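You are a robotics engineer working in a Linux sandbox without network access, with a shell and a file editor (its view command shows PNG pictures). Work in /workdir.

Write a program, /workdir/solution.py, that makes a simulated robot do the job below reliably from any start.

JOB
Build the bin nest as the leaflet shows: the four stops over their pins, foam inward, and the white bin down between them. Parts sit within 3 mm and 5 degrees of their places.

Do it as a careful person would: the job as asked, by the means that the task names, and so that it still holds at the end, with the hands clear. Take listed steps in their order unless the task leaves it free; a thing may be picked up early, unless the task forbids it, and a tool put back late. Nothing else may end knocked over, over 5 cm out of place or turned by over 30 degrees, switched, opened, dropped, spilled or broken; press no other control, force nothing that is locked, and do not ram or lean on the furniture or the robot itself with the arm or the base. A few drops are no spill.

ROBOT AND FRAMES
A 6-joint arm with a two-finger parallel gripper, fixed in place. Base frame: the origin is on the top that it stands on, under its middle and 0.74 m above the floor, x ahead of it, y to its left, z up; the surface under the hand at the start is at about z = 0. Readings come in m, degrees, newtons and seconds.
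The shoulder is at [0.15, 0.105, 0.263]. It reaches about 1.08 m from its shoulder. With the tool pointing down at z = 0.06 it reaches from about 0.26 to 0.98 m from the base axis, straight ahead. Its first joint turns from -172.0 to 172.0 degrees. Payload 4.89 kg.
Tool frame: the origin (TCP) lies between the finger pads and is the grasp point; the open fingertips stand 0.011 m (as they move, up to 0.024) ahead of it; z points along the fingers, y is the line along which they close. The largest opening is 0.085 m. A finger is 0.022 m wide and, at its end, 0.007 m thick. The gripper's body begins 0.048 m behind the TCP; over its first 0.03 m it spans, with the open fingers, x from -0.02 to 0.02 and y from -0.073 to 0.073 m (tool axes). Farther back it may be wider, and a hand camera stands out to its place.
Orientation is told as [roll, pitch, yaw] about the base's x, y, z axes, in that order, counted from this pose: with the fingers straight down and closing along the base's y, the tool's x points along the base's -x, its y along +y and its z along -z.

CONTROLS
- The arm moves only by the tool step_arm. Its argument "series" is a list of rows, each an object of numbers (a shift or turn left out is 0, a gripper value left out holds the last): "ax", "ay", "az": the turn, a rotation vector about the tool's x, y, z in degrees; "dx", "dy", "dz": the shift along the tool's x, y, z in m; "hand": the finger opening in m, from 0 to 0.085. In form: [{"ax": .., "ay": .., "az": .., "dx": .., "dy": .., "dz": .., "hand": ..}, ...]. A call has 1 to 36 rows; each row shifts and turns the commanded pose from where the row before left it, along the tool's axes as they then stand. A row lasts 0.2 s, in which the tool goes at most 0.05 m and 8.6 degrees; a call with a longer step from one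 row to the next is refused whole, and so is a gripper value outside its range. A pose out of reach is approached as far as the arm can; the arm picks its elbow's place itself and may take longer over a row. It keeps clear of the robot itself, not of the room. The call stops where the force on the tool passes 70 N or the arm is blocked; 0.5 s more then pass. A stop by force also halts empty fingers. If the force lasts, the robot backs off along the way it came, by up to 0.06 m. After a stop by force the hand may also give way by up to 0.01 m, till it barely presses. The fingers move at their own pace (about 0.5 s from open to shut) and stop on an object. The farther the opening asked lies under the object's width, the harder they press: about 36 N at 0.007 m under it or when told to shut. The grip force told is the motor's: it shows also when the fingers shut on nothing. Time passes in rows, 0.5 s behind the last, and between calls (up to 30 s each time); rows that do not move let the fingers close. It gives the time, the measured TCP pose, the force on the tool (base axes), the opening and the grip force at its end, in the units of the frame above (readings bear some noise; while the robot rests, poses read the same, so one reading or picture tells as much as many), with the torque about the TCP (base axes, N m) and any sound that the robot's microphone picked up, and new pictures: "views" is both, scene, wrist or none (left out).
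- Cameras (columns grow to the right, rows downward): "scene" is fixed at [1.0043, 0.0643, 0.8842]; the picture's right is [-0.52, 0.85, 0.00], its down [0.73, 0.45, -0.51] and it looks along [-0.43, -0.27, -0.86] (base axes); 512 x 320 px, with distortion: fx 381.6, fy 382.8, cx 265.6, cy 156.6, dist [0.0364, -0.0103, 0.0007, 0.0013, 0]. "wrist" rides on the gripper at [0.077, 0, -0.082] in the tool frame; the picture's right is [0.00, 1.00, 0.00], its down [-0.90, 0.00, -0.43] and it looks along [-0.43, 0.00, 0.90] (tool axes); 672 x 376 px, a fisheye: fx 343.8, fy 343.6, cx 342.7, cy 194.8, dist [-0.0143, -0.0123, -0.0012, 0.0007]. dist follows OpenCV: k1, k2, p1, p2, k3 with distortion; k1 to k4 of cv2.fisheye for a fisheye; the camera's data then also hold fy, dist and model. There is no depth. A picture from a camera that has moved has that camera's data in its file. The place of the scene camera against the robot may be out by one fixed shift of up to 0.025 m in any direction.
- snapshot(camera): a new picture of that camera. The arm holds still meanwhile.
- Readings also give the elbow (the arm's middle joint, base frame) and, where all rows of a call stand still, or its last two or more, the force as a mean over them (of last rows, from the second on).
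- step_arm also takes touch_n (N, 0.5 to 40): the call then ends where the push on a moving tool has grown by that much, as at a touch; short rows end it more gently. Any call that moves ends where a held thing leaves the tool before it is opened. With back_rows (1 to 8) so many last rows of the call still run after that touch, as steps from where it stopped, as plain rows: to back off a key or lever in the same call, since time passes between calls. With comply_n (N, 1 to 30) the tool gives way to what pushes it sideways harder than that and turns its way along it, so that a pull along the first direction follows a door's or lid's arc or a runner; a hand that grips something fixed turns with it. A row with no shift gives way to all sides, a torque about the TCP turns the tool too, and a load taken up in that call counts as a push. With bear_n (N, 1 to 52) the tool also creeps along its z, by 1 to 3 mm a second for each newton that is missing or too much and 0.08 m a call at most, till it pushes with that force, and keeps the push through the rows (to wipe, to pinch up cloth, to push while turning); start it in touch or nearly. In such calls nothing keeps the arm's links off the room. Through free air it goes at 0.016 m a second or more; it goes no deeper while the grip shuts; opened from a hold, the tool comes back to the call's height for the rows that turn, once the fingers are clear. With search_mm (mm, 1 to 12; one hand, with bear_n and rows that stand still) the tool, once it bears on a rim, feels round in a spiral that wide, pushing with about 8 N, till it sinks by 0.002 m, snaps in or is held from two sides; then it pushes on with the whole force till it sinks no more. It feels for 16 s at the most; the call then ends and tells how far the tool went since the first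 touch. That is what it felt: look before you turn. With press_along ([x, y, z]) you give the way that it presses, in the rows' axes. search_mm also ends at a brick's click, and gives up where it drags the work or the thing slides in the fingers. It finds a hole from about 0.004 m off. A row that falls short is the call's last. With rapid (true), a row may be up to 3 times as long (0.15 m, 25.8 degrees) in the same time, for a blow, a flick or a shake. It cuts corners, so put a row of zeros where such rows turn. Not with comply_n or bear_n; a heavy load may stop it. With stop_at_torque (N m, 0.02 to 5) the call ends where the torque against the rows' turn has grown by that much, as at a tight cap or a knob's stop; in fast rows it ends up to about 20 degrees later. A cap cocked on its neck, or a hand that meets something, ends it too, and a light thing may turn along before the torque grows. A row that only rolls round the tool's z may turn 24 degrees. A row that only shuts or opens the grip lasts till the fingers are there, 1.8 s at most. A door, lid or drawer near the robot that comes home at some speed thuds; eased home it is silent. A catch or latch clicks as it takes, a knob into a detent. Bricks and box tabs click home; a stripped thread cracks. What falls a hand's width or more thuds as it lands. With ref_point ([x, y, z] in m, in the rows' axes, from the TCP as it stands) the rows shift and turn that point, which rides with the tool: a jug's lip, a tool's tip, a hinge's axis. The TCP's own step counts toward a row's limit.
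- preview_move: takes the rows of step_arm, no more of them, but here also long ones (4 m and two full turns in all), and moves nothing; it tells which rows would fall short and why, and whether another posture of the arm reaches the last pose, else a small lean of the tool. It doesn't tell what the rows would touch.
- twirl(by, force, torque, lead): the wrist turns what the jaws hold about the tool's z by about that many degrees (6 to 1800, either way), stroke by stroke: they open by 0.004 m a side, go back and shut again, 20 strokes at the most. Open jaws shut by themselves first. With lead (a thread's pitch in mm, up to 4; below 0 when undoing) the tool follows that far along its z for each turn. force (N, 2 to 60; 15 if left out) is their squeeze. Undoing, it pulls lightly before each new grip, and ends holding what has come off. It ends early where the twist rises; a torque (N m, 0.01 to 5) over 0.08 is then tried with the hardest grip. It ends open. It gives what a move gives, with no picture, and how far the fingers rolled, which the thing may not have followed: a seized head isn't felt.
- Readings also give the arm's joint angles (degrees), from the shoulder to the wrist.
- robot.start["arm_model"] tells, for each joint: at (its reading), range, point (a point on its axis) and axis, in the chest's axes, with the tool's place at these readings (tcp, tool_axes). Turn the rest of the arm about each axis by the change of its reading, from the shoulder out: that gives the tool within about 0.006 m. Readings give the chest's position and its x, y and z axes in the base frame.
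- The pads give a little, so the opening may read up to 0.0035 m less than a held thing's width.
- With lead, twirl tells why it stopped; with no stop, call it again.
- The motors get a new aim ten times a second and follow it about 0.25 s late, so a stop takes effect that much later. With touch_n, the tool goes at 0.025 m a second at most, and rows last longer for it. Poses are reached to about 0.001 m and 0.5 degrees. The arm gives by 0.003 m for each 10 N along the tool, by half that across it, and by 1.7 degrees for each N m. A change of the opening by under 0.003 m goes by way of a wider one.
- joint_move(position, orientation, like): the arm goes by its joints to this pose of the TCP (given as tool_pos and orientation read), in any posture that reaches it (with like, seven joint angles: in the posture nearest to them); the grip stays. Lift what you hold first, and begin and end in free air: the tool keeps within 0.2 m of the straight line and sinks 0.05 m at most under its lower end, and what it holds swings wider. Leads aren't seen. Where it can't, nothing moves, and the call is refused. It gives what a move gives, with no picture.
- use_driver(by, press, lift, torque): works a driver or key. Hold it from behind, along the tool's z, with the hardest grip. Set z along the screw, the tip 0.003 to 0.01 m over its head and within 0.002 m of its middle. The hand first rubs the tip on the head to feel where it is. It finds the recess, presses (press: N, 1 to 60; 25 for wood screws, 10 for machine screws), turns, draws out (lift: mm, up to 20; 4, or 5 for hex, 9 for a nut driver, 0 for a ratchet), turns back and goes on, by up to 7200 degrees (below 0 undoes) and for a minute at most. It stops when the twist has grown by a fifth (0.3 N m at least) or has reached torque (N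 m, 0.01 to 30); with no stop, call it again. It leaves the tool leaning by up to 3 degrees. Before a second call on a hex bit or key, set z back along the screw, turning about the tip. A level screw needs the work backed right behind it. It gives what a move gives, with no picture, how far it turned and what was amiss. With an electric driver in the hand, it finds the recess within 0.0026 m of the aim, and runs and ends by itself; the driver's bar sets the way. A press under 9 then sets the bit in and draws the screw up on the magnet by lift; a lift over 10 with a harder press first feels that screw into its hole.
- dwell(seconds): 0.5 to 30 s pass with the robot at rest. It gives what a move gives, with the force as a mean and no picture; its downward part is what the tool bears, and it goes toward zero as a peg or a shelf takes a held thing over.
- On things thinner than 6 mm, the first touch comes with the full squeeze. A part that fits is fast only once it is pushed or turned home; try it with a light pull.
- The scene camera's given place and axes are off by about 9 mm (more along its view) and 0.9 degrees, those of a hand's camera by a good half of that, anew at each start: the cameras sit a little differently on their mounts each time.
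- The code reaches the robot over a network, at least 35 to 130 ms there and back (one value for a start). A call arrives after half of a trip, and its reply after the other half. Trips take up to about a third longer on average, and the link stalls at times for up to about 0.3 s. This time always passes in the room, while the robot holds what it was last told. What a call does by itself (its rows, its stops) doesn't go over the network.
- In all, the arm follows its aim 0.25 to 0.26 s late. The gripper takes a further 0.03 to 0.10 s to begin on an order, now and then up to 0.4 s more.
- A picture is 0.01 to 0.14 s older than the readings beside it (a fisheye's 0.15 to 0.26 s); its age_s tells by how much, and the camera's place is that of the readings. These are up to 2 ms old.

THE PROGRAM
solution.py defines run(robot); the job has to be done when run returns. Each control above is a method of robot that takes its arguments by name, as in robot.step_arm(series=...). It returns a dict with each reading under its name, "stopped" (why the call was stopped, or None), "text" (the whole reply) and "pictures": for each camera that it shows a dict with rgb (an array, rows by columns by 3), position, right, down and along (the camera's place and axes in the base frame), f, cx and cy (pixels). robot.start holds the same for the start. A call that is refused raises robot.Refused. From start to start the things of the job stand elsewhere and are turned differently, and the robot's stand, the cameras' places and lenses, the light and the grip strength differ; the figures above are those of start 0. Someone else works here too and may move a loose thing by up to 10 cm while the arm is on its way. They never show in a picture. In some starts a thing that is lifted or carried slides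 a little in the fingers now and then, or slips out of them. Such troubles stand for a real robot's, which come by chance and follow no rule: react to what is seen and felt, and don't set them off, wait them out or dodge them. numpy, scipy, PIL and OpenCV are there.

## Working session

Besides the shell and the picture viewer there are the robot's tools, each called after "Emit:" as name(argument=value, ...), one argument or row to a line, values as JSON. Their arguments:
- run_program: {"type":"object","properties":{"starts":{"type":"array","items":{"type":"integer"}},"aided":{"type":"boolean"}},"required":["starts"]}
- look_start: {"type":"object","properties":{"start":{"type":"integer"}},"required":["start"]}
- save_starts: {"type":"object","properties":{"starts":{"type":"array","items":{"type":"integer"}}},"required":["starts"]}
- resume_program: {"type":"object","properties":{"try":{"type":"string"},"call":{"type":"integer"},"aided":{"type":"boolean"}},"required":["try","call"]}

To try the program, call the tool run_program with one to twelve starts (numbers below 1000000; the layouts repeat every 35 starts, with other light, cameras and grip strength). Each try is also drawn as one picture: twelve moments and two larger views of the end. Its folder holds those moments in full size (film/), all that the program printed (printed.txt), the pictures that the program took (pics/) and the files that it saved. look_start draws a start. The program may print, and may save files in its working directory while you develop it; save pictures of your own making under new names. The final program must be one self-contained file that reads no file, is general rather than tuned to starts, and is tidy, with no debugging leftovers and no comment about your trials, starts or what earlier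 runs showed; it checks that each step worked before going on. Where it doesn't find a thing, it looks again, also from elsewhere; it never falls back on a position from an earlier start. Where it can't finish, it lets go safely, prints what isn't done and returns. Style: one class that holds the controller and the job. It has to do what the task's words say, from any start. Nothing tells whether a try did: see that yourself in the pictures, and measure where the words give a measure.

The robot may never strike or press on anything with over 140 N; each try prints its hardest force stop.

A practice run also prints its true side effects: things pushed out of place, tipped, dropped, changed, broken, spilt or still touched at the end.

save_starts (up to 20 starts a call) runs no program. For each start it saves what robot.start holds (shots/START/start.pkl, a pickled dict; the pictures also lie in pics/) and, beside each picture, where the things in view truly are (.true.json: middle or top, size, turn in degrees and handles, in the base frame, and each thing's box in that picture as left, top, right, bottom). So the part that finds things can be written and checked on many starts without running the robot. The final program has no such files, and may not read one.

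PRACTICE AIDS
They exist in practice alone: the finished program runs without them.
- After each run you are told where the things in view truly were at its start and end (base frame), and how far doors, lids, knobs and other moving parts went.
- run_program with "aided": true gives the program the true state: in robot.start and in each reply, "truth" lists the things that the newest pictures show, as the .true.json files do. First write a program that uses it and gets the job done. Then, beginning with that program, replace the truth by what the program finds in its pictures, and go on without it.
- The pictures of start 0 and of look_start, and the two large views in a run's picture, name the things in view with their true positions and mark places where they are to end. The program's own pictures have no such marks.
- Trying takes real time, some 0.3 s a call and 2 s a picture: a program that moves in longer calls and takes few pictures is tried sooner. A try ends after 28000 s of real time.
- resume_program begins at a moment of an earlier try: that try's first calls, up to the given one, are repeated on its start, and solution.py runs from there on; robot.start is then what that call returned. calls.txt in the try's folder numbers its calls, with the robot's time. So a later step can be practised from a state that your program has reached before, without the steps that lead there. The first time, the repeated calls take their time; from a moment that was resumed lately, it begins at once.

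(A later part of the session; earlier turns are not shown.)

View /workdir/pics/m.png

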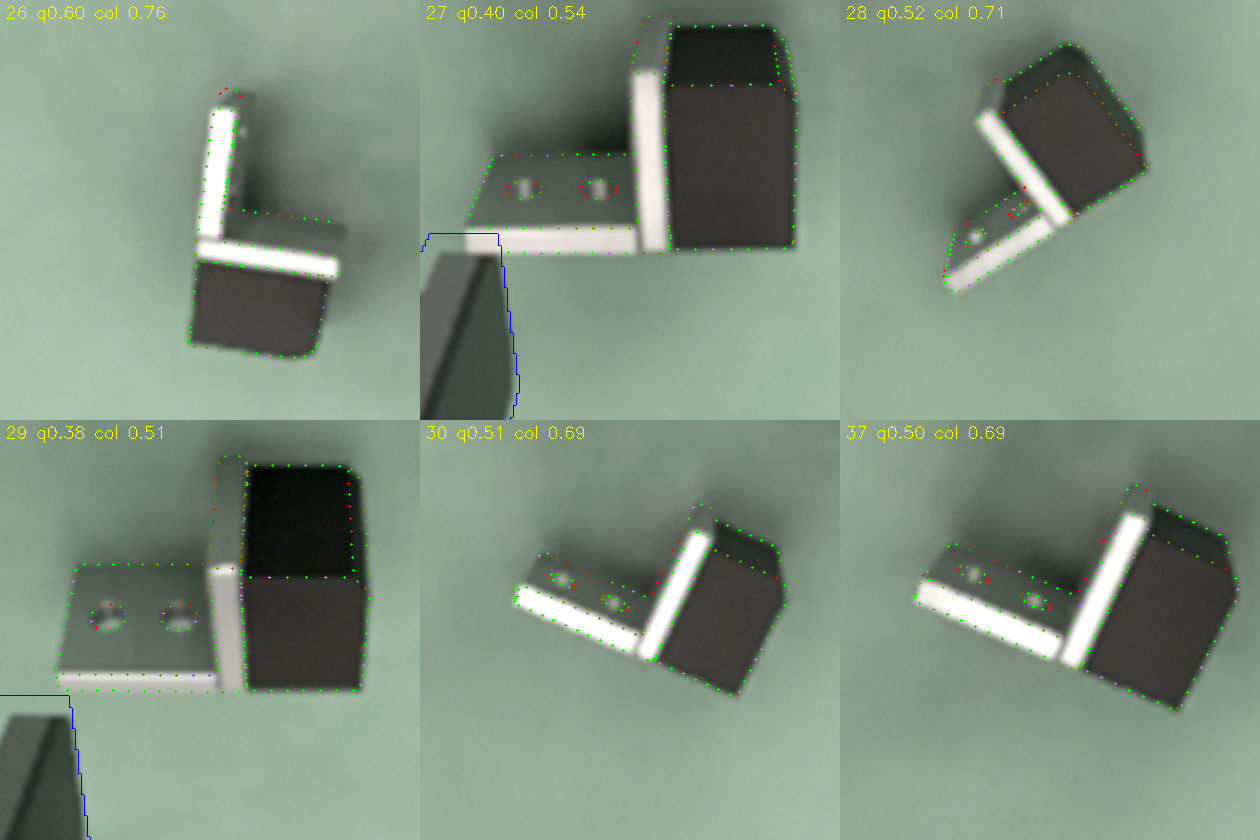

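```bash
cd /workdir && ls && wc -l src/*.py && cat mk.sh && cat src/a_geometry.py
```

```text
base.py
base2.py
c1.py
c2.py
chk.py
lay.py
m3.py
m4.py
meas.py
meas2.py
mk.sh
mont.py
mont2.py
pics
rp.py
runs
sh.py
shots
solution.py
src
start0
t_scene.py
t_wrist.py
v1.py
vis0.py
z.py
  264 src/a_geometry.py
  375 src/b_vision.py
  128 src/c_arm.py
  450 src/d_job.py
   74 src/z_dev.py
 1291 total
#!/bin/bash
# mk.sh final | dev [extra file]
cd /workdir
cat src/[a-d]_*.py > solution.py
[ "$1" = dev ] && cat src/z_dev.py $2 >> solution.py
python3 -c "import solution"
"""Builds the bin nest: four padded stops over their pins, foam inward, then the bin between them.

Lengths are in metres and angles in degrees. A pose is a 4 x 4 matrix in the base frame unless
its name says otherwise. Things are found by fitting their known shapes to the pictures.
"""

from itertools import product
from types import SimpleNamespace

import cv2
import numpy as np
from numpy.linalg import inv, norm
from scipy.optimize import least_squares
from scipy.spatial.transform import Rotation


# ---------------------------------------------------------------- poses

def shift(x=0.0, y=0.0, z=0.0):
    pose = np.eye(4)
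    pose[:3, 3] = x, y, z
    return pose


def turn(x=0.0, y=0.0, z=0.0):
    """The pose that turns by this rotation vector."""
    pose = np.eye(4)
    pose[:3, :3] = cv2.Rodrigues(np.radians([x, y, z]))[0]
    return pose


def turn_of(pose):
    return Rotation.from_matrix(pose[:3, :3]).as_rotvec(degrees=True)


def about(point, rotation):
    """The rotation, carried out about this point."""
    return shift(*point) @ rotation @ shift(*-np.asarray(point))


def placed(pose, points):
    return points @ pose[:3, :3].T + pose[:3, 3]


def gap(a, b):
    """The distance and the angle between two poses."""
    return norm(a[:3, 3] - b[:3, 3]), norm(turn_of(inv(a) @ b))


def heading(vector):
    return np.degrees(np.arctan2(vector[1], vector[0]))


def levelled(pose):
    """The pose, standing straight on the bench."""
    return shift(*pose[:2, 3]) @ turn(z=heading(pose[:3, 0]))


def ramp(value, low, high):
    return np.clip((value - low) / (high - low), 0, 1)


def line(start, goal, stride, swing):
    """Poses from start (left out) to goal, at most stride and swing apart."""
    move, rotation = goal[:3, 3] - start[:3, 3], turn_of(inv(start) @ goal)
    count = int(max(1, np.ceil(norm(move) / stride), np.ceil(norm(rotation) / swing)))
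    return [shift(*move * t) @ start @ turn(*rotation * t) for t in np.arange(1, count + 1) / count]


FINGERS_DOWN = np.diag([-1.0, 1.0, -1.0, 1.0])


# ---------------------------------------------------------------- shapes

def prism(profile, y0, y1):
    """A convex solid with this x-z profile: its bounding planes (normal, offset) and corners."""
    profile = np.array(profile, float)
    planes = [[0, -1, 0, -y0], [0, 1, 0, y1]]
    for a, b in zip(profile, np.roll(profile, -1, axis=0)):
        normal = np.array([b[1] - a[1], a[0] - b[0]]) / norm(b - a)
        normal *= np.sign(normal @ (a - profile.mean(0)))
        planes.append([normal[0], 0, normal[1], normal @ a])
    corners = [[x, y, z] for x, z in profile for y in (y0, y1)]
    return SimpleNamespace(planes=np.array(planes), corners=np.array(corners))


def box(x0, x1, y0, y1, z0, z1):
    return prism([(x0, z0), (x1, z0), (x1, z1), (x0, z1)], min(y0, y1), max(y0, y1))


def placed_solids(pose, solids):
    out = []
    for solid in solids:
        normals = solid.planes[:, :3] @ pose[:3, :3].T
        planes = np.c_[normals, solid.planes[:, 3] + normals @ pose[:3, 3]]
        out.append(SimpleNamespace(planes=planes, corners=placed(pose, solid.corners)))
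    return out


def distance(points, solids):
    """A lower bound of each point's distance from the solids; negative inside."""
    out = np.full(points.shape[:-1], np.inf)
    for solid in solids:
        out = np.minimum(out, (points @ solid.planes[:, :3].T - solid.planes[:, 3]).max(-1))
    return out


def swollen(solids, margin):
    return [SimpleNamespace(planes=solid.planes + [0, 0, 0, margin], corners=solid.corners) for solid in solids]


def clearance(balls, solids):
    """The least distance between these balls (x, y, z, radius) and the solids."""
    return (distance(balls[:, :3], solids) - balls[:, 3]).min()


def rise_over(balls, solids):
    """How far each set of balls has to rise to pass over the solids."""
    rise = np.zeros(balls.shape[:-1])
    for solid in solids:
        up = solid.planes[:, 2]
        slack = solid.planes[:, 3] + balls[..., 3:] - balls[..., :3] @ solid.planes[:, :3].T
        cut = slack / np.where(abs(up) < 1e-6, 1e-6, up)
        enter, leave = cut[..., up <= -1e-6].max(-1), cut[..., up > -1e-6].min(-1)
        rise = np.maximum(rise, np.where(leave > enter, leave, 0))
    return rise.max(-1)


def hidden(points, eye, solids):
    """Which of the points the solids hide from the eye."""
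    out = np.zeros(len(points), bool)
    for solid in solids:
        normals, offsets = solid.planes[:, :3], solid.planes[:, 3] - 0.0003
        rate = (eye - points) @ normals.T
        cut = (offsets - points @ normals.T) / np.where(abs(rate) < 1e-12, 1e-12, rate)
        enter = np.where(rate <= -1e-12, cut, 0).max(1)
        leave = np.where(rate > -1e-12, cut, 1).min(1)
        out |= np.maximum(enter, 0) < np.minimum(leave, 1)
    return out


def loop(corners):
    return list(zip(corners, corners[1:] + corners[:1]))


def rectangle(length, width, z):
    return loop([(a * length / 2, b * width / 2, z) for a, b in ((1, 1), (-1, 1), (-1, -1), (1, -1))])


def circle(x, z, radius):
    angles = np.arange(10) * np.pi / 5
    return loop([(x + radius * np.cos(a), radius * np.sin(a), z) for a in angles])


def wire(profile, width):
    """The edges of an x-z profile drawn out along y."""
    near, far = ([(x, y, z) for x, z in profile] for y in (-width / 2, width / 2))
    return loop(near) + loop(far) + list(zip(near, far))


def along_edges(edges, spacing):
    """Points along the edges, and the edges' directions there."""
    points, directions = [], []
    for a, b in np.array(edges):
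        count = max(1, round(norm(b - a) / spacing))
        points += [a + (b - a) * (i + 0.5) / count for i in range(count)]
        directions += [(b - a) / norm(b - a)] * count
    return np.array(points), np.array(directions)


def grid(xs, ys, zs):
    return np.array(list(product(xs, ys, zs)), float)


def shape(solids, edges, spacing, **colours):
    """A thing as it is seen (edges, and points of known colour) and as it takes up room."""
    points, directions = along_edges(edges, spacing)
    corners = np.vstack([solid.corners for solid in solids])
    return SimpleNamespace(solids=solids, points=points, directions=directions, colours=colours,
                           hull=np.vstack([corners, points[::2]]))


# The stop stands on z = 0 with its foot toward +x and its foam toward -x.
STOP_WIDTH = 0.0284
STOP_HOLES = np.array([[0.0061, 0, 0], [0.0201, 0, 0]])
FOAM_MIDDLE = np.array([-0.0179, 0, 0.016])
FOAM_PROFILE = [(-0.0286, 0.0007), (-0.0072, 0.0007), (-0.0072, 0.0312), (-0.0257, 0.0312), (-0.0286, 0.0277)]
BRACKET_PROFILE = [(-0.0072, 0), (0.0285, 0), (0.0285, 0.005), (-0.0021, 0.005), (-0.0021, 0.0333),
                   (-0.0072, 0.0333)]
ACROSS, SIDES = (-0.009, 0, 0.009), (-STOP_WIDTH / 2, STOP_WIDTH / 2)
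STOP = shape(
    [prism(FOAM_PROFILE, *SIDES), box(-0.0072, -0.0021, *SIDES, 0, 0.0333), box(-0.0072, 0.0285, *SIDES, 0, 0.005)],
    wire(FOAM_PROFILE, STOP_WIDTH) + wire(BRACKET_PROFILE, STOP_WIDTH)
    + [edge for x, z in product(STOP_HOLES[:, 0], (0, 0.005)) for edge in circle(x, z, 0.0036)],
    0.003,
    dark=np.vstack([grid((-0.023, -0.017, -0.011), ACROSS, (0.0007, 0.0312)),
                    grid((-0.023, -0.017, -0.011), SIDES, (0.006, 0.016, 0.026)),
                    grid((-0.0286,), ACROSS, (0.006, 0.015, 0.024))]),
    bare=np.vstack([grid((0.002, 0.009, 0.016, 0.024), (-0.009, 0.009), (0, 0.005)),
                    grid((-0.0046,), ACROSS, (0, 0.0333)), grid((-0.0021,), ACROSS, (0.012, 0.026))]))

# The ways in which a stop can lie, as the direction in it that then points down.
RESTS = {'upright': (0, 0, -1), 'left side': (0, 1, 0), 'right side': (0, -1, 0), 'foam': (-1, 0, 0),
         'top': (-0.113, 0, 0.994), 'ends': (0.679, 0, 0.734)}
# The rests that a quarter turn in the fingers leads to on the way to standing upright.
NEXT_REST = {'left side': 'upright', 'right side': 'upright', 'foam': 'upright', 'top': 'foam', 'ends': 'top'}

BIN_LENGTH, BIN_WIDTH, BIN_HEIGHT, BIN_WALL = 0.127, 0.120, 0.066, 0.006
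BIN_RIM = along_edges(rectangle(BIN_LENGTH - BIN_WALL, BIN_WIDTH - BIN_WALL, BIN_HEIGHT), 0.02)[0]
BIN = shape(
    [box(s * 0.0575, s * 0.0632, -0.0597, 0.0597, 0, 0.0653) for s in (-1, 1)]
    + [box(-0.0632, 0.0632, s * 0.054, s * 0.0597, 0, 0.0653) for s in (-1, 1)]
    + [box(-0.0632, 0.0632, -0.0597, 0.0597, 0, BIN_WALL)],
    rectangle(0.1264, 0.1194, 0.0653) + rectangle(0.1151, 0.1081, 0.0653) + rectangle(0.1262, 0.1194, 0.0003)
    + rectangle(0.1151, 0.1081, BIN_WALL)
    + [((a * 0.0632, b * 0.0597, 0), (a * 0.0632, b * 0.0597, 0.0653)) for a, b in product((-1, 1), repeat=2)],
    0.006, bare=BIN_RIM)
BIN.hull = np.vstack([BIN.hull, grid(np.linspace(-0.05, 0.05, 6), np.linspace(-0.05, 0.05, 6), (0,))])

PLATE_TOP, PIN_TOP = 0.012, 0.024
# For each stop: the way in which its foot points on the plate, and how far out its inner pin stands.
PIN_PAIRS = ((0, 0.0995), (90, 0.096), (180, 0.0995), (270, 0.096))
SEATS = [turn(z=way) @ shift(x=out - STOP_HOLES[0, 0], z=PLATE_TOP) for way, out in PIN_PAIRS]
PIN_TIPS = np.vstack([placed(seat, STOP_HOLES + [0, 0, 0.0112]) for seat in SEATS])
PIN_SOLIDS = [solid for seat in SEATS
              for solid in placed_solids(seat, [box(0.003, 0.023, -0.003, 0.003, 0, PIN_TOP - PLATE_TOP)])]
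PLATE = shape([box(-0.1344, 0.1344, -0.1244, 0.1244, 0, 0.0111)], rectangle(0.2688, 0.2488, 0.0111), 0.008)


def on_leaflet(x, z):
    """The point of the leaflet's slanting face at this x and height."""
    return x, -0.0985 + 0.585 * z, z


LEAFLET = shape(
    placed_solids(turn(z=90), [prism([(-0.0985, 0), (0.1, 0), (0.1, 0.265), (0.0566, 0.265)], -0.211, 0.211)]),
    loop([on_leaflet(x, z) for x, z in ((-0.211, 0.0045), (0.211, 0.0045), (0.211, 0.265), (-0.211, 0.265))]), 0.012)

# What a coarse search expects around each thing: (colour, weight, points that all lie at one height).
PLATE_PROBES = [('grey', 1, grid(np.linspace(-0.11, 0.11, 3), np.linspace(-0.1, 0.1, 3), (PLATE_TOP,))),
                ('grey', 1, along_edges(rectangle(0.25, 0.23, PLATE_TOP), 0.04)[0]),
                ('green', 2, along_edges(rectangle(0.30, 0.28, 0.004), 0.04)[0])]
BIN_PROBES = [('white', 2, BIN_RIM), ('bare', 1, grid((-0.04, 0, 0.04), (-0.04, 0, 0.04), (BIN_HEIGHT,))),
              ('dull', 2, along_edges(rectangle(0.145, 0.138, BIN_HEIGHT), 0.024)[0]),
              ('green', 1, along_edges(rectangle(0.2, 0.2, 0.04), 0.04)[0])]
LEAFLET_PROBES = [
    (colour, weight, np.array([on_leaflet(x, z) for x in xs])) for colour, weight, xs, z in
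    [('white', 3, np.linspace(-0.19, 0.19, 9), 0.014), ('dull', 3, np.linspace(-0.19, 0.19, 9), -0.012),
     ('white', 2, np.linspace(-0.19, 0.19, 9), 0.252), ('dull', 2, np.linspace(-0.19, 0.19, 9), 0.282)]
    + [(colour, 1, (-x, x), z) for colour, x in (('white', 0.198), ('dull', 0.228)) for z in (0.05, 0.12, 0.19)]]


def rest_pose(rest):
    """The pose of a stop that lies in this way on z = 0, with its foam above the origin."""
    pose = np.eye(4)
    pose[:3, :3] = Rotation.align_vectors([[0, 0, -1]], [RESTS[rest]])[0].as_matrix()
    x, y, _ = placed(pose, FOAM_MIDDLE)
    return shift(-x, -y, -placed(pose, STOP.hull)[:, 2].min()) @ pose


def rest_of(thing, pose):
    """The rest that a thing's pose comes nearest to."""
    return max(thing.rests, key=lambda rest: -pose[2, :3] @ thing.rests[rest])
```

```bash
cd /workdir && cat src/b_vision.py
```

```text
# ---------------------------------------------------------------- pictures

def camera_pose(picture):
    pose = shift(*picture['position'])
    axes = np.array([picture['right'], picture['down'], picture['along']]).T
    pose[:3, :3] = Rotation.from_matrix(axes).as_matrix()
    return pose


def make_view(picture, pose, fingers=()):
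    """A picture taken from this camera pose, with maps of its colours and of where it is usable."""
    view = SimpleNamespace(pose=pose, focal=np.array([picture['f'], picture.get('fy', picture['f'])]),
                           centre=np.array([picture['cx'], picture['cy']]),
                           dist=np.array(picture.get('dist', np.zeros(5)), float),
                           fisheye=picture.get('model') == 'fisheye', edge_maps=None)
    rgb = cv2.GaussianBlur(np.asarray(picture['rgb'], np.float32), (0, 0), 0.7)
    view.tone, view.light = np.sqrt(rgb + 8), rgb.mean(2)

    rows, columns = np.indices(view.light.shape)
    usable = np.zeros(view.light.shape, np.uint8)
    usable[3:-3, 3:-3] = 1
    if view.fisheye:
        usable[np.hypot(columns - view.centre[0], rows - view.centre[1]) > 0.95 * view.focal[0]] = 0
    for solid in fingers:
        cv2.fillConvexPoly(usable, cv2.convexHull(project(view, solid.corners).astype(np.int32)), 0)
    view.usable = usable.astype(np.float32)

    soft = cv2.GaussianBlur(rgb, (0, 0), 0.8)
    greenness = (soft[..., 1] - (soft[..., 0] + soft[..., 2]) / 2) / (soft.sum(2) + 30)
    bench = (greenness > 0.05) & (usable > 0)
    if bench.mean() > 0.02:
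        typical, level = np.median(greenness[bench]), np.percentile(view.light[bench], 60)
    else:
        typical, level = 0.08, np.median(view.light)
    view.level = view.light / max(level, 1)
    green = ramp(greenness / typical, 0.4, 0.7) * ramp(view.level, 0.25, 0.4)
    dark = 1 - ramp(view.level, 0.36, 0.52)
    bare = (1 - green) * (1 - dark)
    white = bare * ramp(view.level, 1.1, 1.35)
    view.maps = dict(green=green, dark=dark, bare=bare, white=white, dull=1 - white,
                     grey=bare * (1 - ramp(view.level, 1.35, 1.6)))
    view.grain = np.median(norm(np.diff(view.tone, axis=1), axis=2))
    return view


def project(view, points):
    local = (points - view.pose[:3, 3]) @ view.pose[:3, :3]
    k = view.dist
    if view.fisheye:
        radius = np.hypot(local[..., 0], local[..., 1]) + 1e-12
        angle = np.minimum(np.arctan2(radius, local[..., 2]), 1.6)
        bent = angle * np.polyval([k[3], k[2], k[1], k[0], 1], angle * angle)
        flat = local[..., :2] * (bent / radius)[..., None]
    else:
        x, y = np.moveaxis(np.clip(local[..., :2] / np.maximum(local[..., 2:], 1e-6), -1.2, 1.2), -1, 0)
        square = x * x + y * y
        scale = np.polyval([k[4], k[1], k[0], 1], square)
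        flat = np.stack([x * scale + 2 * k[2] * x * y + k[3] * (square + 2 * x * x),
                         y * scale + 2 * k[3] * x * y + k[2] * (square + 2 * y * y)], -1)
    return flat * view.focal + view.centre


def ground(view, pixels, z):
    """Where the rays through these pixels of the hand camera come down to this height."""
    flat = (np.asarray(pixels, float) - view.centre) / view.focal
    bent = norm(flat, axis=-1, keepdims=True) + 1e-12
    angle = bent
    for _ in range(5):
        angle = bent / np.polyval([*view.dist[3::-1], 1], angle * angle)
    rays = np.concatenate([flat / bent * np.sin(angle), np.cos(angle)], -1) @ view.pose[:3, :3].T
    return view.pose[:3, 3] + rays * (z - view.pose[2, 3]) / np.minimum(rays[..., 2:], -0.01)


def sample(image, pixels):
    """The image's values at these pixels; 0 outside."""
    if not pixels.size:
        return np.zeros(pixels.shape[:-1] + image.shape[2:])
    flat = pixels.reshape(-1, pixels.shape[-2], 2).astype(np.float32)
    values = cv2.remap(image.astype(np.float32, copy=False), flat, None, cv2.INTER_LINEAR)
    return values.reshape(pixels.shape[:-1] + image.shape[2:])


def in_view(view, points, solids=()):
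    return (sample(view.usable, project(view, points)) > 0.99) & ~hidden(points, view.pose[:3, 3], solids)


def blank_out(view, solids):
    """Marks those parts of a view of the bench as unusable that the solids fill."""
    height, width = view.usable.shape
    pixels = np.mgrid[1.5:width:4, 1.5:height:4].T
    covered = hidden(ground(view, pixels.reshape(-1, 2), 0.015), view.pose[:3, 3], solids).reshape(pixels.shape[:2])
    view.usable *= cv2.resize(np.float32(~covered), (width, height), interpolation=cv2.INTER_NEAREST)


def scan(views, probes, middle, span, cell, yaws):
    """Searches a square of the bench for the probes' colours. Gives the best pose and its score (at most 1)."""
    pad = int(max(norm(points[:, :2], axis=1).max() for _, _, points in probes) / cell) + 2
    half = int(span / cell)
    steps = np.arange(-half - pad, half + pad + 1) * cell
    xs, ys = np.meshgrid(middle[0] + steps, middle[1] + steps, indexing='ij')
    layers = []
    for colour, weight, points in probes:
        total, seen = 0, 0
        for view in views:
            pixels = project(view, np.stack([xs, ys, np.full_like(xs, points[0, 2])], -1))
            usable = sample(view.usable, pixels)
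            total, seen = total + usable * (2 * sample(view.maps[colour], pixels) - 1), seen + usable
        layers.append(total / np.maximum(seen, 1) * weight / len(points))
    best, size = (None, -np.inf), 2 * half + 1
    for yaw in yaws:
        score = np.zeros((size, size), np.float32)
        for layer, (_, _, points) in zip(layers, probes):
            for i, j in np.round(placed(turn(z=yaw), points)[:, :2] / cell).astype(int) + pad:
                score += layer[i:i + size, j:j + size]
        score = cv2.GaussianBlur(score, (3, 3), 0.6)
        i, j = np.unravel_index(score.argmax(), score.shape)
        if score[i, j] > best[1]:
            best = shift(xs[i + pad, j + pad], ys[i + pad, j + pad]) @ turn(z=yaw), score[i, j]
    return best[0], best[1] / sum(weight for _, weight, _ in probes)


def pixel_rates(view, points):
    """The points' pixels, and how these move with a shift of the points (points x 2 x 3)."""
    pixels = project(view, points[:, None] + np.vstack([np.zeros(3), 1e-4 * np.eye(3)]))
    return pixels[:, 0], (pixels[:, 1:] - pixels[:, :1]).transpose(0, 2, 1) / 1e-4


def trace(view, thing, pose):
    """The thing's edge points that the view shows: their places, pixels, pixel rates and normals."""
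    points = placed(pose, thing.points)
    shown = ~hidden(thing.points, placed(inv(pose), view.pose[:3, 3]), thing.solids)
    shown &= sample(view.usable, project(view, points)) > 0.99
    pixels, rates = pixel_rates(view, points[shown])
    runs = np.einsum('nij,nj->ni', rates, thing.directions[shown] @ pose[:3, :3].T)
    lengths = norm(runs, axis=1)
    keep = lengths > 0.35 * norm(rates[:, 0], axis=1)
    normals = np.c_[-runs[:, 1], runs[:, 0]] / np.maximum(lengths, 1e-9)[:, None]
    return points[shown][keep], pixels[keep], rates[keep], normals[keep]


def edge_strength(view, slope):
    return ramp(slope, 0.04 + 1.5 * view.grain, 0.22 + 3 * view.grain)


def edge_offsets(view, pixels, normals, reach):
    """How far along its normal the likeliest edge lies from each pixel, and how clear it is (0 to 1)."""
    steps = np.arange(-reach - 1, reach + 1.01, 0.25)
    sideways = np.c_[normals[:, 1], -normals[:, 0]]
    profiles = sum(sample(view.tone, (pixels + side * sideways)[:, None] + normals[:, None] * steps[:, None])
                   for side in (-1, 0, 1)) / 3
    slopes = norm(profiles[:, 6:] - profiles[:, :-6], axis=2) / 1.5
    steps = steps[4:-4]
    before, here, after = slopes[:, :-2], slopes[:, 1:-1], slopes[:, 2:]
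    peaks = np.where((here >= before) & (here > after), np.sqrt(here) * np.exp(-1.2 * (steps / reach) ** 2), 0)
    at = np.arange(len(pixels)), peaks.argmax(1)
    fraction = (before[at] - after[at]) / np.minimum(before[at] - 2 * here[at] + after[at], -1e-9) / 2
    offsets = steps[at[1]] + 0.25 * np.clip(fraction, -1, 1)
    return offsets, edge_strength(view, here[at]) * (peaks[at] > 0)


def refine(views, thing, pose, leeway, axes=np.eye(3), pivot=np.zeros(3), reaches=(6, 4, 3, 2, 1.5, 1.5)):
    """Fits a pose to the pictures' edges.

    leeway: the likely error along (m) and about (degrees) the three axes; pivot is in the thing's frame.
    """
    spread = np.r_[leeway[:3], np.radians(leeway[3:])]
    moved = np.zeros(6)
    for reach in reaches:
        centre, rows, misses, strengths = placed(pose, pivot), [], [], []
        for view in views:
            points, pixels, rates, normals = trace(view, thing, pose)
            if len(points):
                offsets, strength = edge_offsets(view, pixels, normals, reach)
                pull = np.einsum('ni,nij->nj', normals, rates)
                rows.append(np.c_[pull @ axes, np.cross(points - centre, pull) @ axes] * spread)
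                misses.append(offsets)
                strengths.append(strength)
        if not rows:
            break
        rows, misses, strengths = np.vstack(rows), np.concatenate(misses), np.concatenate(strengths)
        step = np.zeros(6)
        for _ in range(4):
            weights = strengths / (1 + ((misses - rows @ step) / (0.35 * reach)) ** 2) / reach ** 2
            step = np.linalg.solve(rows.T * weights @ rows + np.eye(6), rows.T * weights @ misses - moved)
        moved += step
        step = step * spread
        pose = shift(*axes @ step[:3]) @ about(centre, turn(*np.degrees(axes @ step[3:]))) @ pose
    return pose


def colour_scores(view, thing, pose, offsets):
    """How well the thing's colours show (0 to 1) when its pose is shifted by each offset."""
    scores, eye = [], placed(inv(pose), view.pose[:3, 3])
    for colour, points in thing.colours.items():
        pixels, rates = pixel_rates(view, placed(pose, points[~hidden(points, eye, thing.solids)]))
        pixels = pixels + np.einsum('nij,mj->mni', rates, offsets)
        usable = sample(view.usable, pixels)
        scores.append(((sample(view.maps[colour], pixels) * usable).sum(1) + 0.5) / (usable.sum(1) + 1))
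    return np.mean(scores, axis=0) if scores else np.ones(len(offsets))


def quality(views, thing, pose):
    """How well the pictures bear a pose out, from 0 to 1."""
    matched, shown = 0.0, 10.0
    for view in views:
        _, pixels, _, normals = trace(view, thing, pose)
        if len(pixels):
            offsets, strength = edge_offsets(view, pixels, normals, 2.5)
            colours = colour_scores(view, thing, pose, np.zeros((1, 3)))[0]
            matched += colours * (strength * np.exp(-(offsets / 1.2) ** 2)).sum()
            shown += len(pixels)
    return matched / shown


def edge_maps(view):
    """For eight directions, a map of how near a clear edge across that direction is."""
    if view.edge_maps is None:
        dx, dy = (cv2.Sobel(view.tone, cv2.CV_32F, *order) / 8 for order in ((1, 0), (0, 1)))
        total, maps = np.sqrt((dx * dx + dy * dy).sum(2)), []
        for angle in np.arange(8) * np.pi / 8:
            c, s = float(np.cos(angle)), float(np.sin(angle))
            slope = norm(c * dx + s * dy, axis=2)
            beside = [cv2.warpAffine(slope, np.array([[1, 0, k * c], [0, 1, k * s]]), slope.shape[::-1])
                      for k in (-1, 1)]
            edges = edge_strength(view, slope) * (slope > 0.92 * total) * (slope >= np.maximum(*beside))
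            edges = cv2.dilate((edges * view.usable).astype(np.float32), np.ones((3, 3), np.uint8))
            maps.append(np.minimum(1.3 * cv2.GaussianBlur(edges, (0, 0), 1.3), 1))
        view.edge_maps = np.array(maps)
    return view.edge_maps


def shortlist(view, thing, poses, offsets, count):
    """Tries each pose at each offset against one picture, and gives the most promising ones."""
    maps, found = edge_maps(view), []
    for pose in poses:
        _, pixels, rates, normals = trace(view, thing, pose)
        ways = np.round(np.arctan2(normals[:, 1], normals[:, 0]) * 8 / np.pi).astype(int) % 8
        columns, rows = np.round(pixels.T[..., None] + rates.transpose(1, 0, 2) @ offsets.T).astype(int)
        edges = maps[ways[:, None], rows.clip(0, maps.shape[1] - 1), columns.clip(0, maps.shape[2] - 1)]
        scores = edges.sum(0) / (len(ways) + 20) * colour_scores(view, thing, pose, offsets)
        found.append((scores.max(), shift(*offsets[scores.argmax()]) @ pose))
    return [pose for _, pose in sorted(found, key=lambda entry: -entry[0])[:count]]


def best_of(views, thing, poses, leeway, **options):
    """Refines each pose, and gives the best one with its quality."""
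    fits = [refine(views, thing, pose, leeway, **options) for pose in poses]
    return max(((pose, quality(views, thing, pose)) for pose in fits), key=lambda fit: fit[1])


FIXED_LEVEL = (0.01, 0.01, 0, 0, 0, 10)
LYING_FLAT = (0.01, 0.01, 0.0007, 1, 1, 10)
LYING_ANYHOW = (0.01, 0.01, 0.008, 12, 12, 12)


def foam_spots(view):
    """The places (at a standing stop's foam height) of dark patches that are about as large as its foam."""
    spots = []
    for threshold in (0.42, 0.32, 0.22, 0.52):
        mask = ((view.level < threshold) & (view.usable > 0)).astype(np.uint8)
        mask = cv2.morphologyEx(mask, cv2.MORPH_OPEN, np.ones((5, 5), np.uint8))
        _, _, stats, middles = cv2.connectedComponentsWithStats(mask)
        for (_, _, width, height, area), middle in zip(stats[1:], middles[1:]):
            spot = ground(view, middle, FOAM_MIDDLE[2])
            pixel = norm(spot - view.pose[:3, 3]) / view.focal[0]
            fits = 2.2e-4 < area * pixel ** 2 < 2e-3 and max(width, height) * pixel < 0.062
            if fits and all(norm(spot - other) > 0.014 for other in spots):
                spots.append(spot)
    return spots


def laid_flat(thing, pose, floor, eye):
    """The pose in which a thing rests on the floor that, from the eye, looks most like this one."""
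    middle = placed(pose, thing.middle)
    flat = np.eye(4)
    down = pose[:3, :3] @ thing.rests[rest_of(thing, pose)]
    flat[:3, :3] = Rotation.align_vectors([[0, 0, -1]], [down])[0].as_matrix()
    flat = about(middle, flat) @ pose
    ray = middle - eye
    return shift(*ray * (floor - placed(flat, thing.hull)[:, 2].min()) / min(ray[2], -0.02)) @ flat


def fit_lying(view, thing, poses, floor):
    """Refines poses of a thing that most likely lies flat on a floor at this height, but may lean on something."""
    flat = best_of([view], thing, [laid_flat(thing, pose, floor, view.pose[:3, 3]) for pose in poses], LYING_FLAT,
                   pivot=thing.middle)
    leaning = best_of([view], thing, poses, LYING_ANYHOW, pivot=thing.middle, reaches=(7, 6, 5, 4, 3, 2, 1.5))
    possible = placed(leaning[0], thing.hull)[:, 2].min() > -0.002
    return leaning if possible and leaning[1] > flat[1] + 0.06 else flat


def fit_stop(view, spot, floor):
    """Finds how a stop lies whose foam shows at this spot, on a floor at this height."""
    pixel, poses = project(view, spot), []
    for rest in RESTS:
        pose = shift(z=floor) @ rest_pose(rest)
        x, y, _ = ground(view, pixel, placed(pose, FOAM_MIDDLE)[2])
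        poses += [shift(x, y) @ turn(z=yaw) @ pose for yaw in range(0, 360, 10)]
    steps = np.arange(-0.009, 0.0091, 0.0015)
    return fit_lying(view, STOP, shortlist(view, STOP, poses, grid(steps, steps, (0,)), 8), floor)


def fit_plate(views, pose, leeway=LYING_FLAT):
    """Fits the plate's edges from a coarse pose, whose long side may be either one."""
    pose, score = best_of(views, PLATE, [pose, pose @ turn(z=90)], leeway, reaches=(12, 9, 6, 4, 3, 2, 1.5))
    return levelled(pose), score


def fit_bin(view, pose, floor):
    """Finds how the bin lies near this pose."""
    steps = np.arange(-0.021, 0.0211, 0.0015)
    poses = [shift(z=floor) @ pose @ turn(z=way + twist) for way in (0, 90) for twist in np.arange(-9, 9.1, 1.5)]
    return fit_lying(view, BIN, shortlist(view, BIN, poses, grid(steps, steps, (0,)), 5), floor)


def fit_held(view, thing, tool, in_hand):
    """Finds a thing's pose in the hand: it may have slid along the pads or turned between them."""
    steps = np.arange(-0.012, 0.0121, 0.001)
    pinch = np.array([0, 0, 0.01])
    poses = [tool @ about(pinch, turn(y=pitch)) @ in_hand for pitch in np.arange(-30, 30.1, 2)]
    poses = shortlist(view, thing, poses, grid(steps, (0,), steps) @ tool[:3, :3].T, 4) + [tool @ in_hand]
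    pose, score = best_of([view], thing, poses, (0.003, 0.0005, 0.003, 1, 4, 1), axes=tool[:3, :3],
                          pivot=placed(inv(in_hand), pinch))
    return inv(tool) @ pose, score


def pin_tip(view, pixel):
    """The middle of the bright tip of a pin near this pixel, or None."""
    column, row = np.round(pixel).astype(int)
    window = np.s_[max(row - 6, 0):row + 7, max(column - 6, 0):column + 7]
    patch = view.light[window]
    if patch.shape != (13, 13) or view.usable[window].min() < 1 or patch.max() < 1.12 * np.median(patch):
        return None
    weights = np.maximum(patch - (np.median(patch) + patch.max()) / 2, 0)
    rows, columns = np.mgrid[-6:7, -6:7]
    return np.array([column + (weights * columns).sum() / weights.sum(), row + (weights * rows).sum() / weights.sum()])



def calibrate(sightings, mount, plate):
    """Fits the hand camera's mount and the plate's pose to sightings (view, pin tips, their pixels).

    Gives both, and how many of the tips they explain.
    """
    def poses(change):
        return mount @ shift(*change[:3]) @ turn(*change[3:6]), plate @ shift(*change[6:8]) @ turn(z=change[8])

    def misses(change):
        new_mount, new_plate = poses(change)
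        for view, _, _ in sightings:
            view.pose = view.hand @ new_mount
        return np.vstack([project(view, placed(new_plate, tips)) - pixels for view, tips, pixels in sightings])

    spread = np.array([0.01] * 3 + [2] * 3 + [0.02, 0.02, 4])
    change = np.zeros(9)
    for loss, scale in (('soft_l1', 1), ('cauchy', 0.3)):
        change = least_squares(lambda x: np.r_[misses(x).ravel(), 0.2 * x / spread], change, x_scale=spread,
                               loss=loss, f_scale=scale).x
    return *poses(change), (norm(misses(change), axis=1) < 0.7).sum()


def sight_pins(view, plate):
    """The pins whose tips a view shows, as (view, tips on the plate, pixels), or None."""
    pose = refine([view], PLATE, plate, (0.01, 0.01, 0.005, 1, 1, 3), reaches=(12, 9, 6, 4, 3, 2, 1.5))
    pixels = [pin_tip(view, pixel) for pixel in project(view, placed(pose, PIN_TIPS))]
    shown = [pixel is not None for pixel in pixels]
    return (view, PIN_TIPS[shown], np.array([pixel for pixel in pixels if pixel is not None])) if any(shown) else None


def fit_leaflet(views, pose):
    """Fits the leaflet to views of the hand camera, from a coarse pose."""
    yaw = heading(pose[:3, 0])
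    pose = scan(views, LEAFLET_PROBES, pose[:2, 3], 0.05, 0.004, np.arange(yaw - 8, yaw + 8.1, 1))[0]
    return refine(views, LEAFLET, pose, FIXED_LEVEL, reaches=(12, 9, 6, 4, 3, 2))
```

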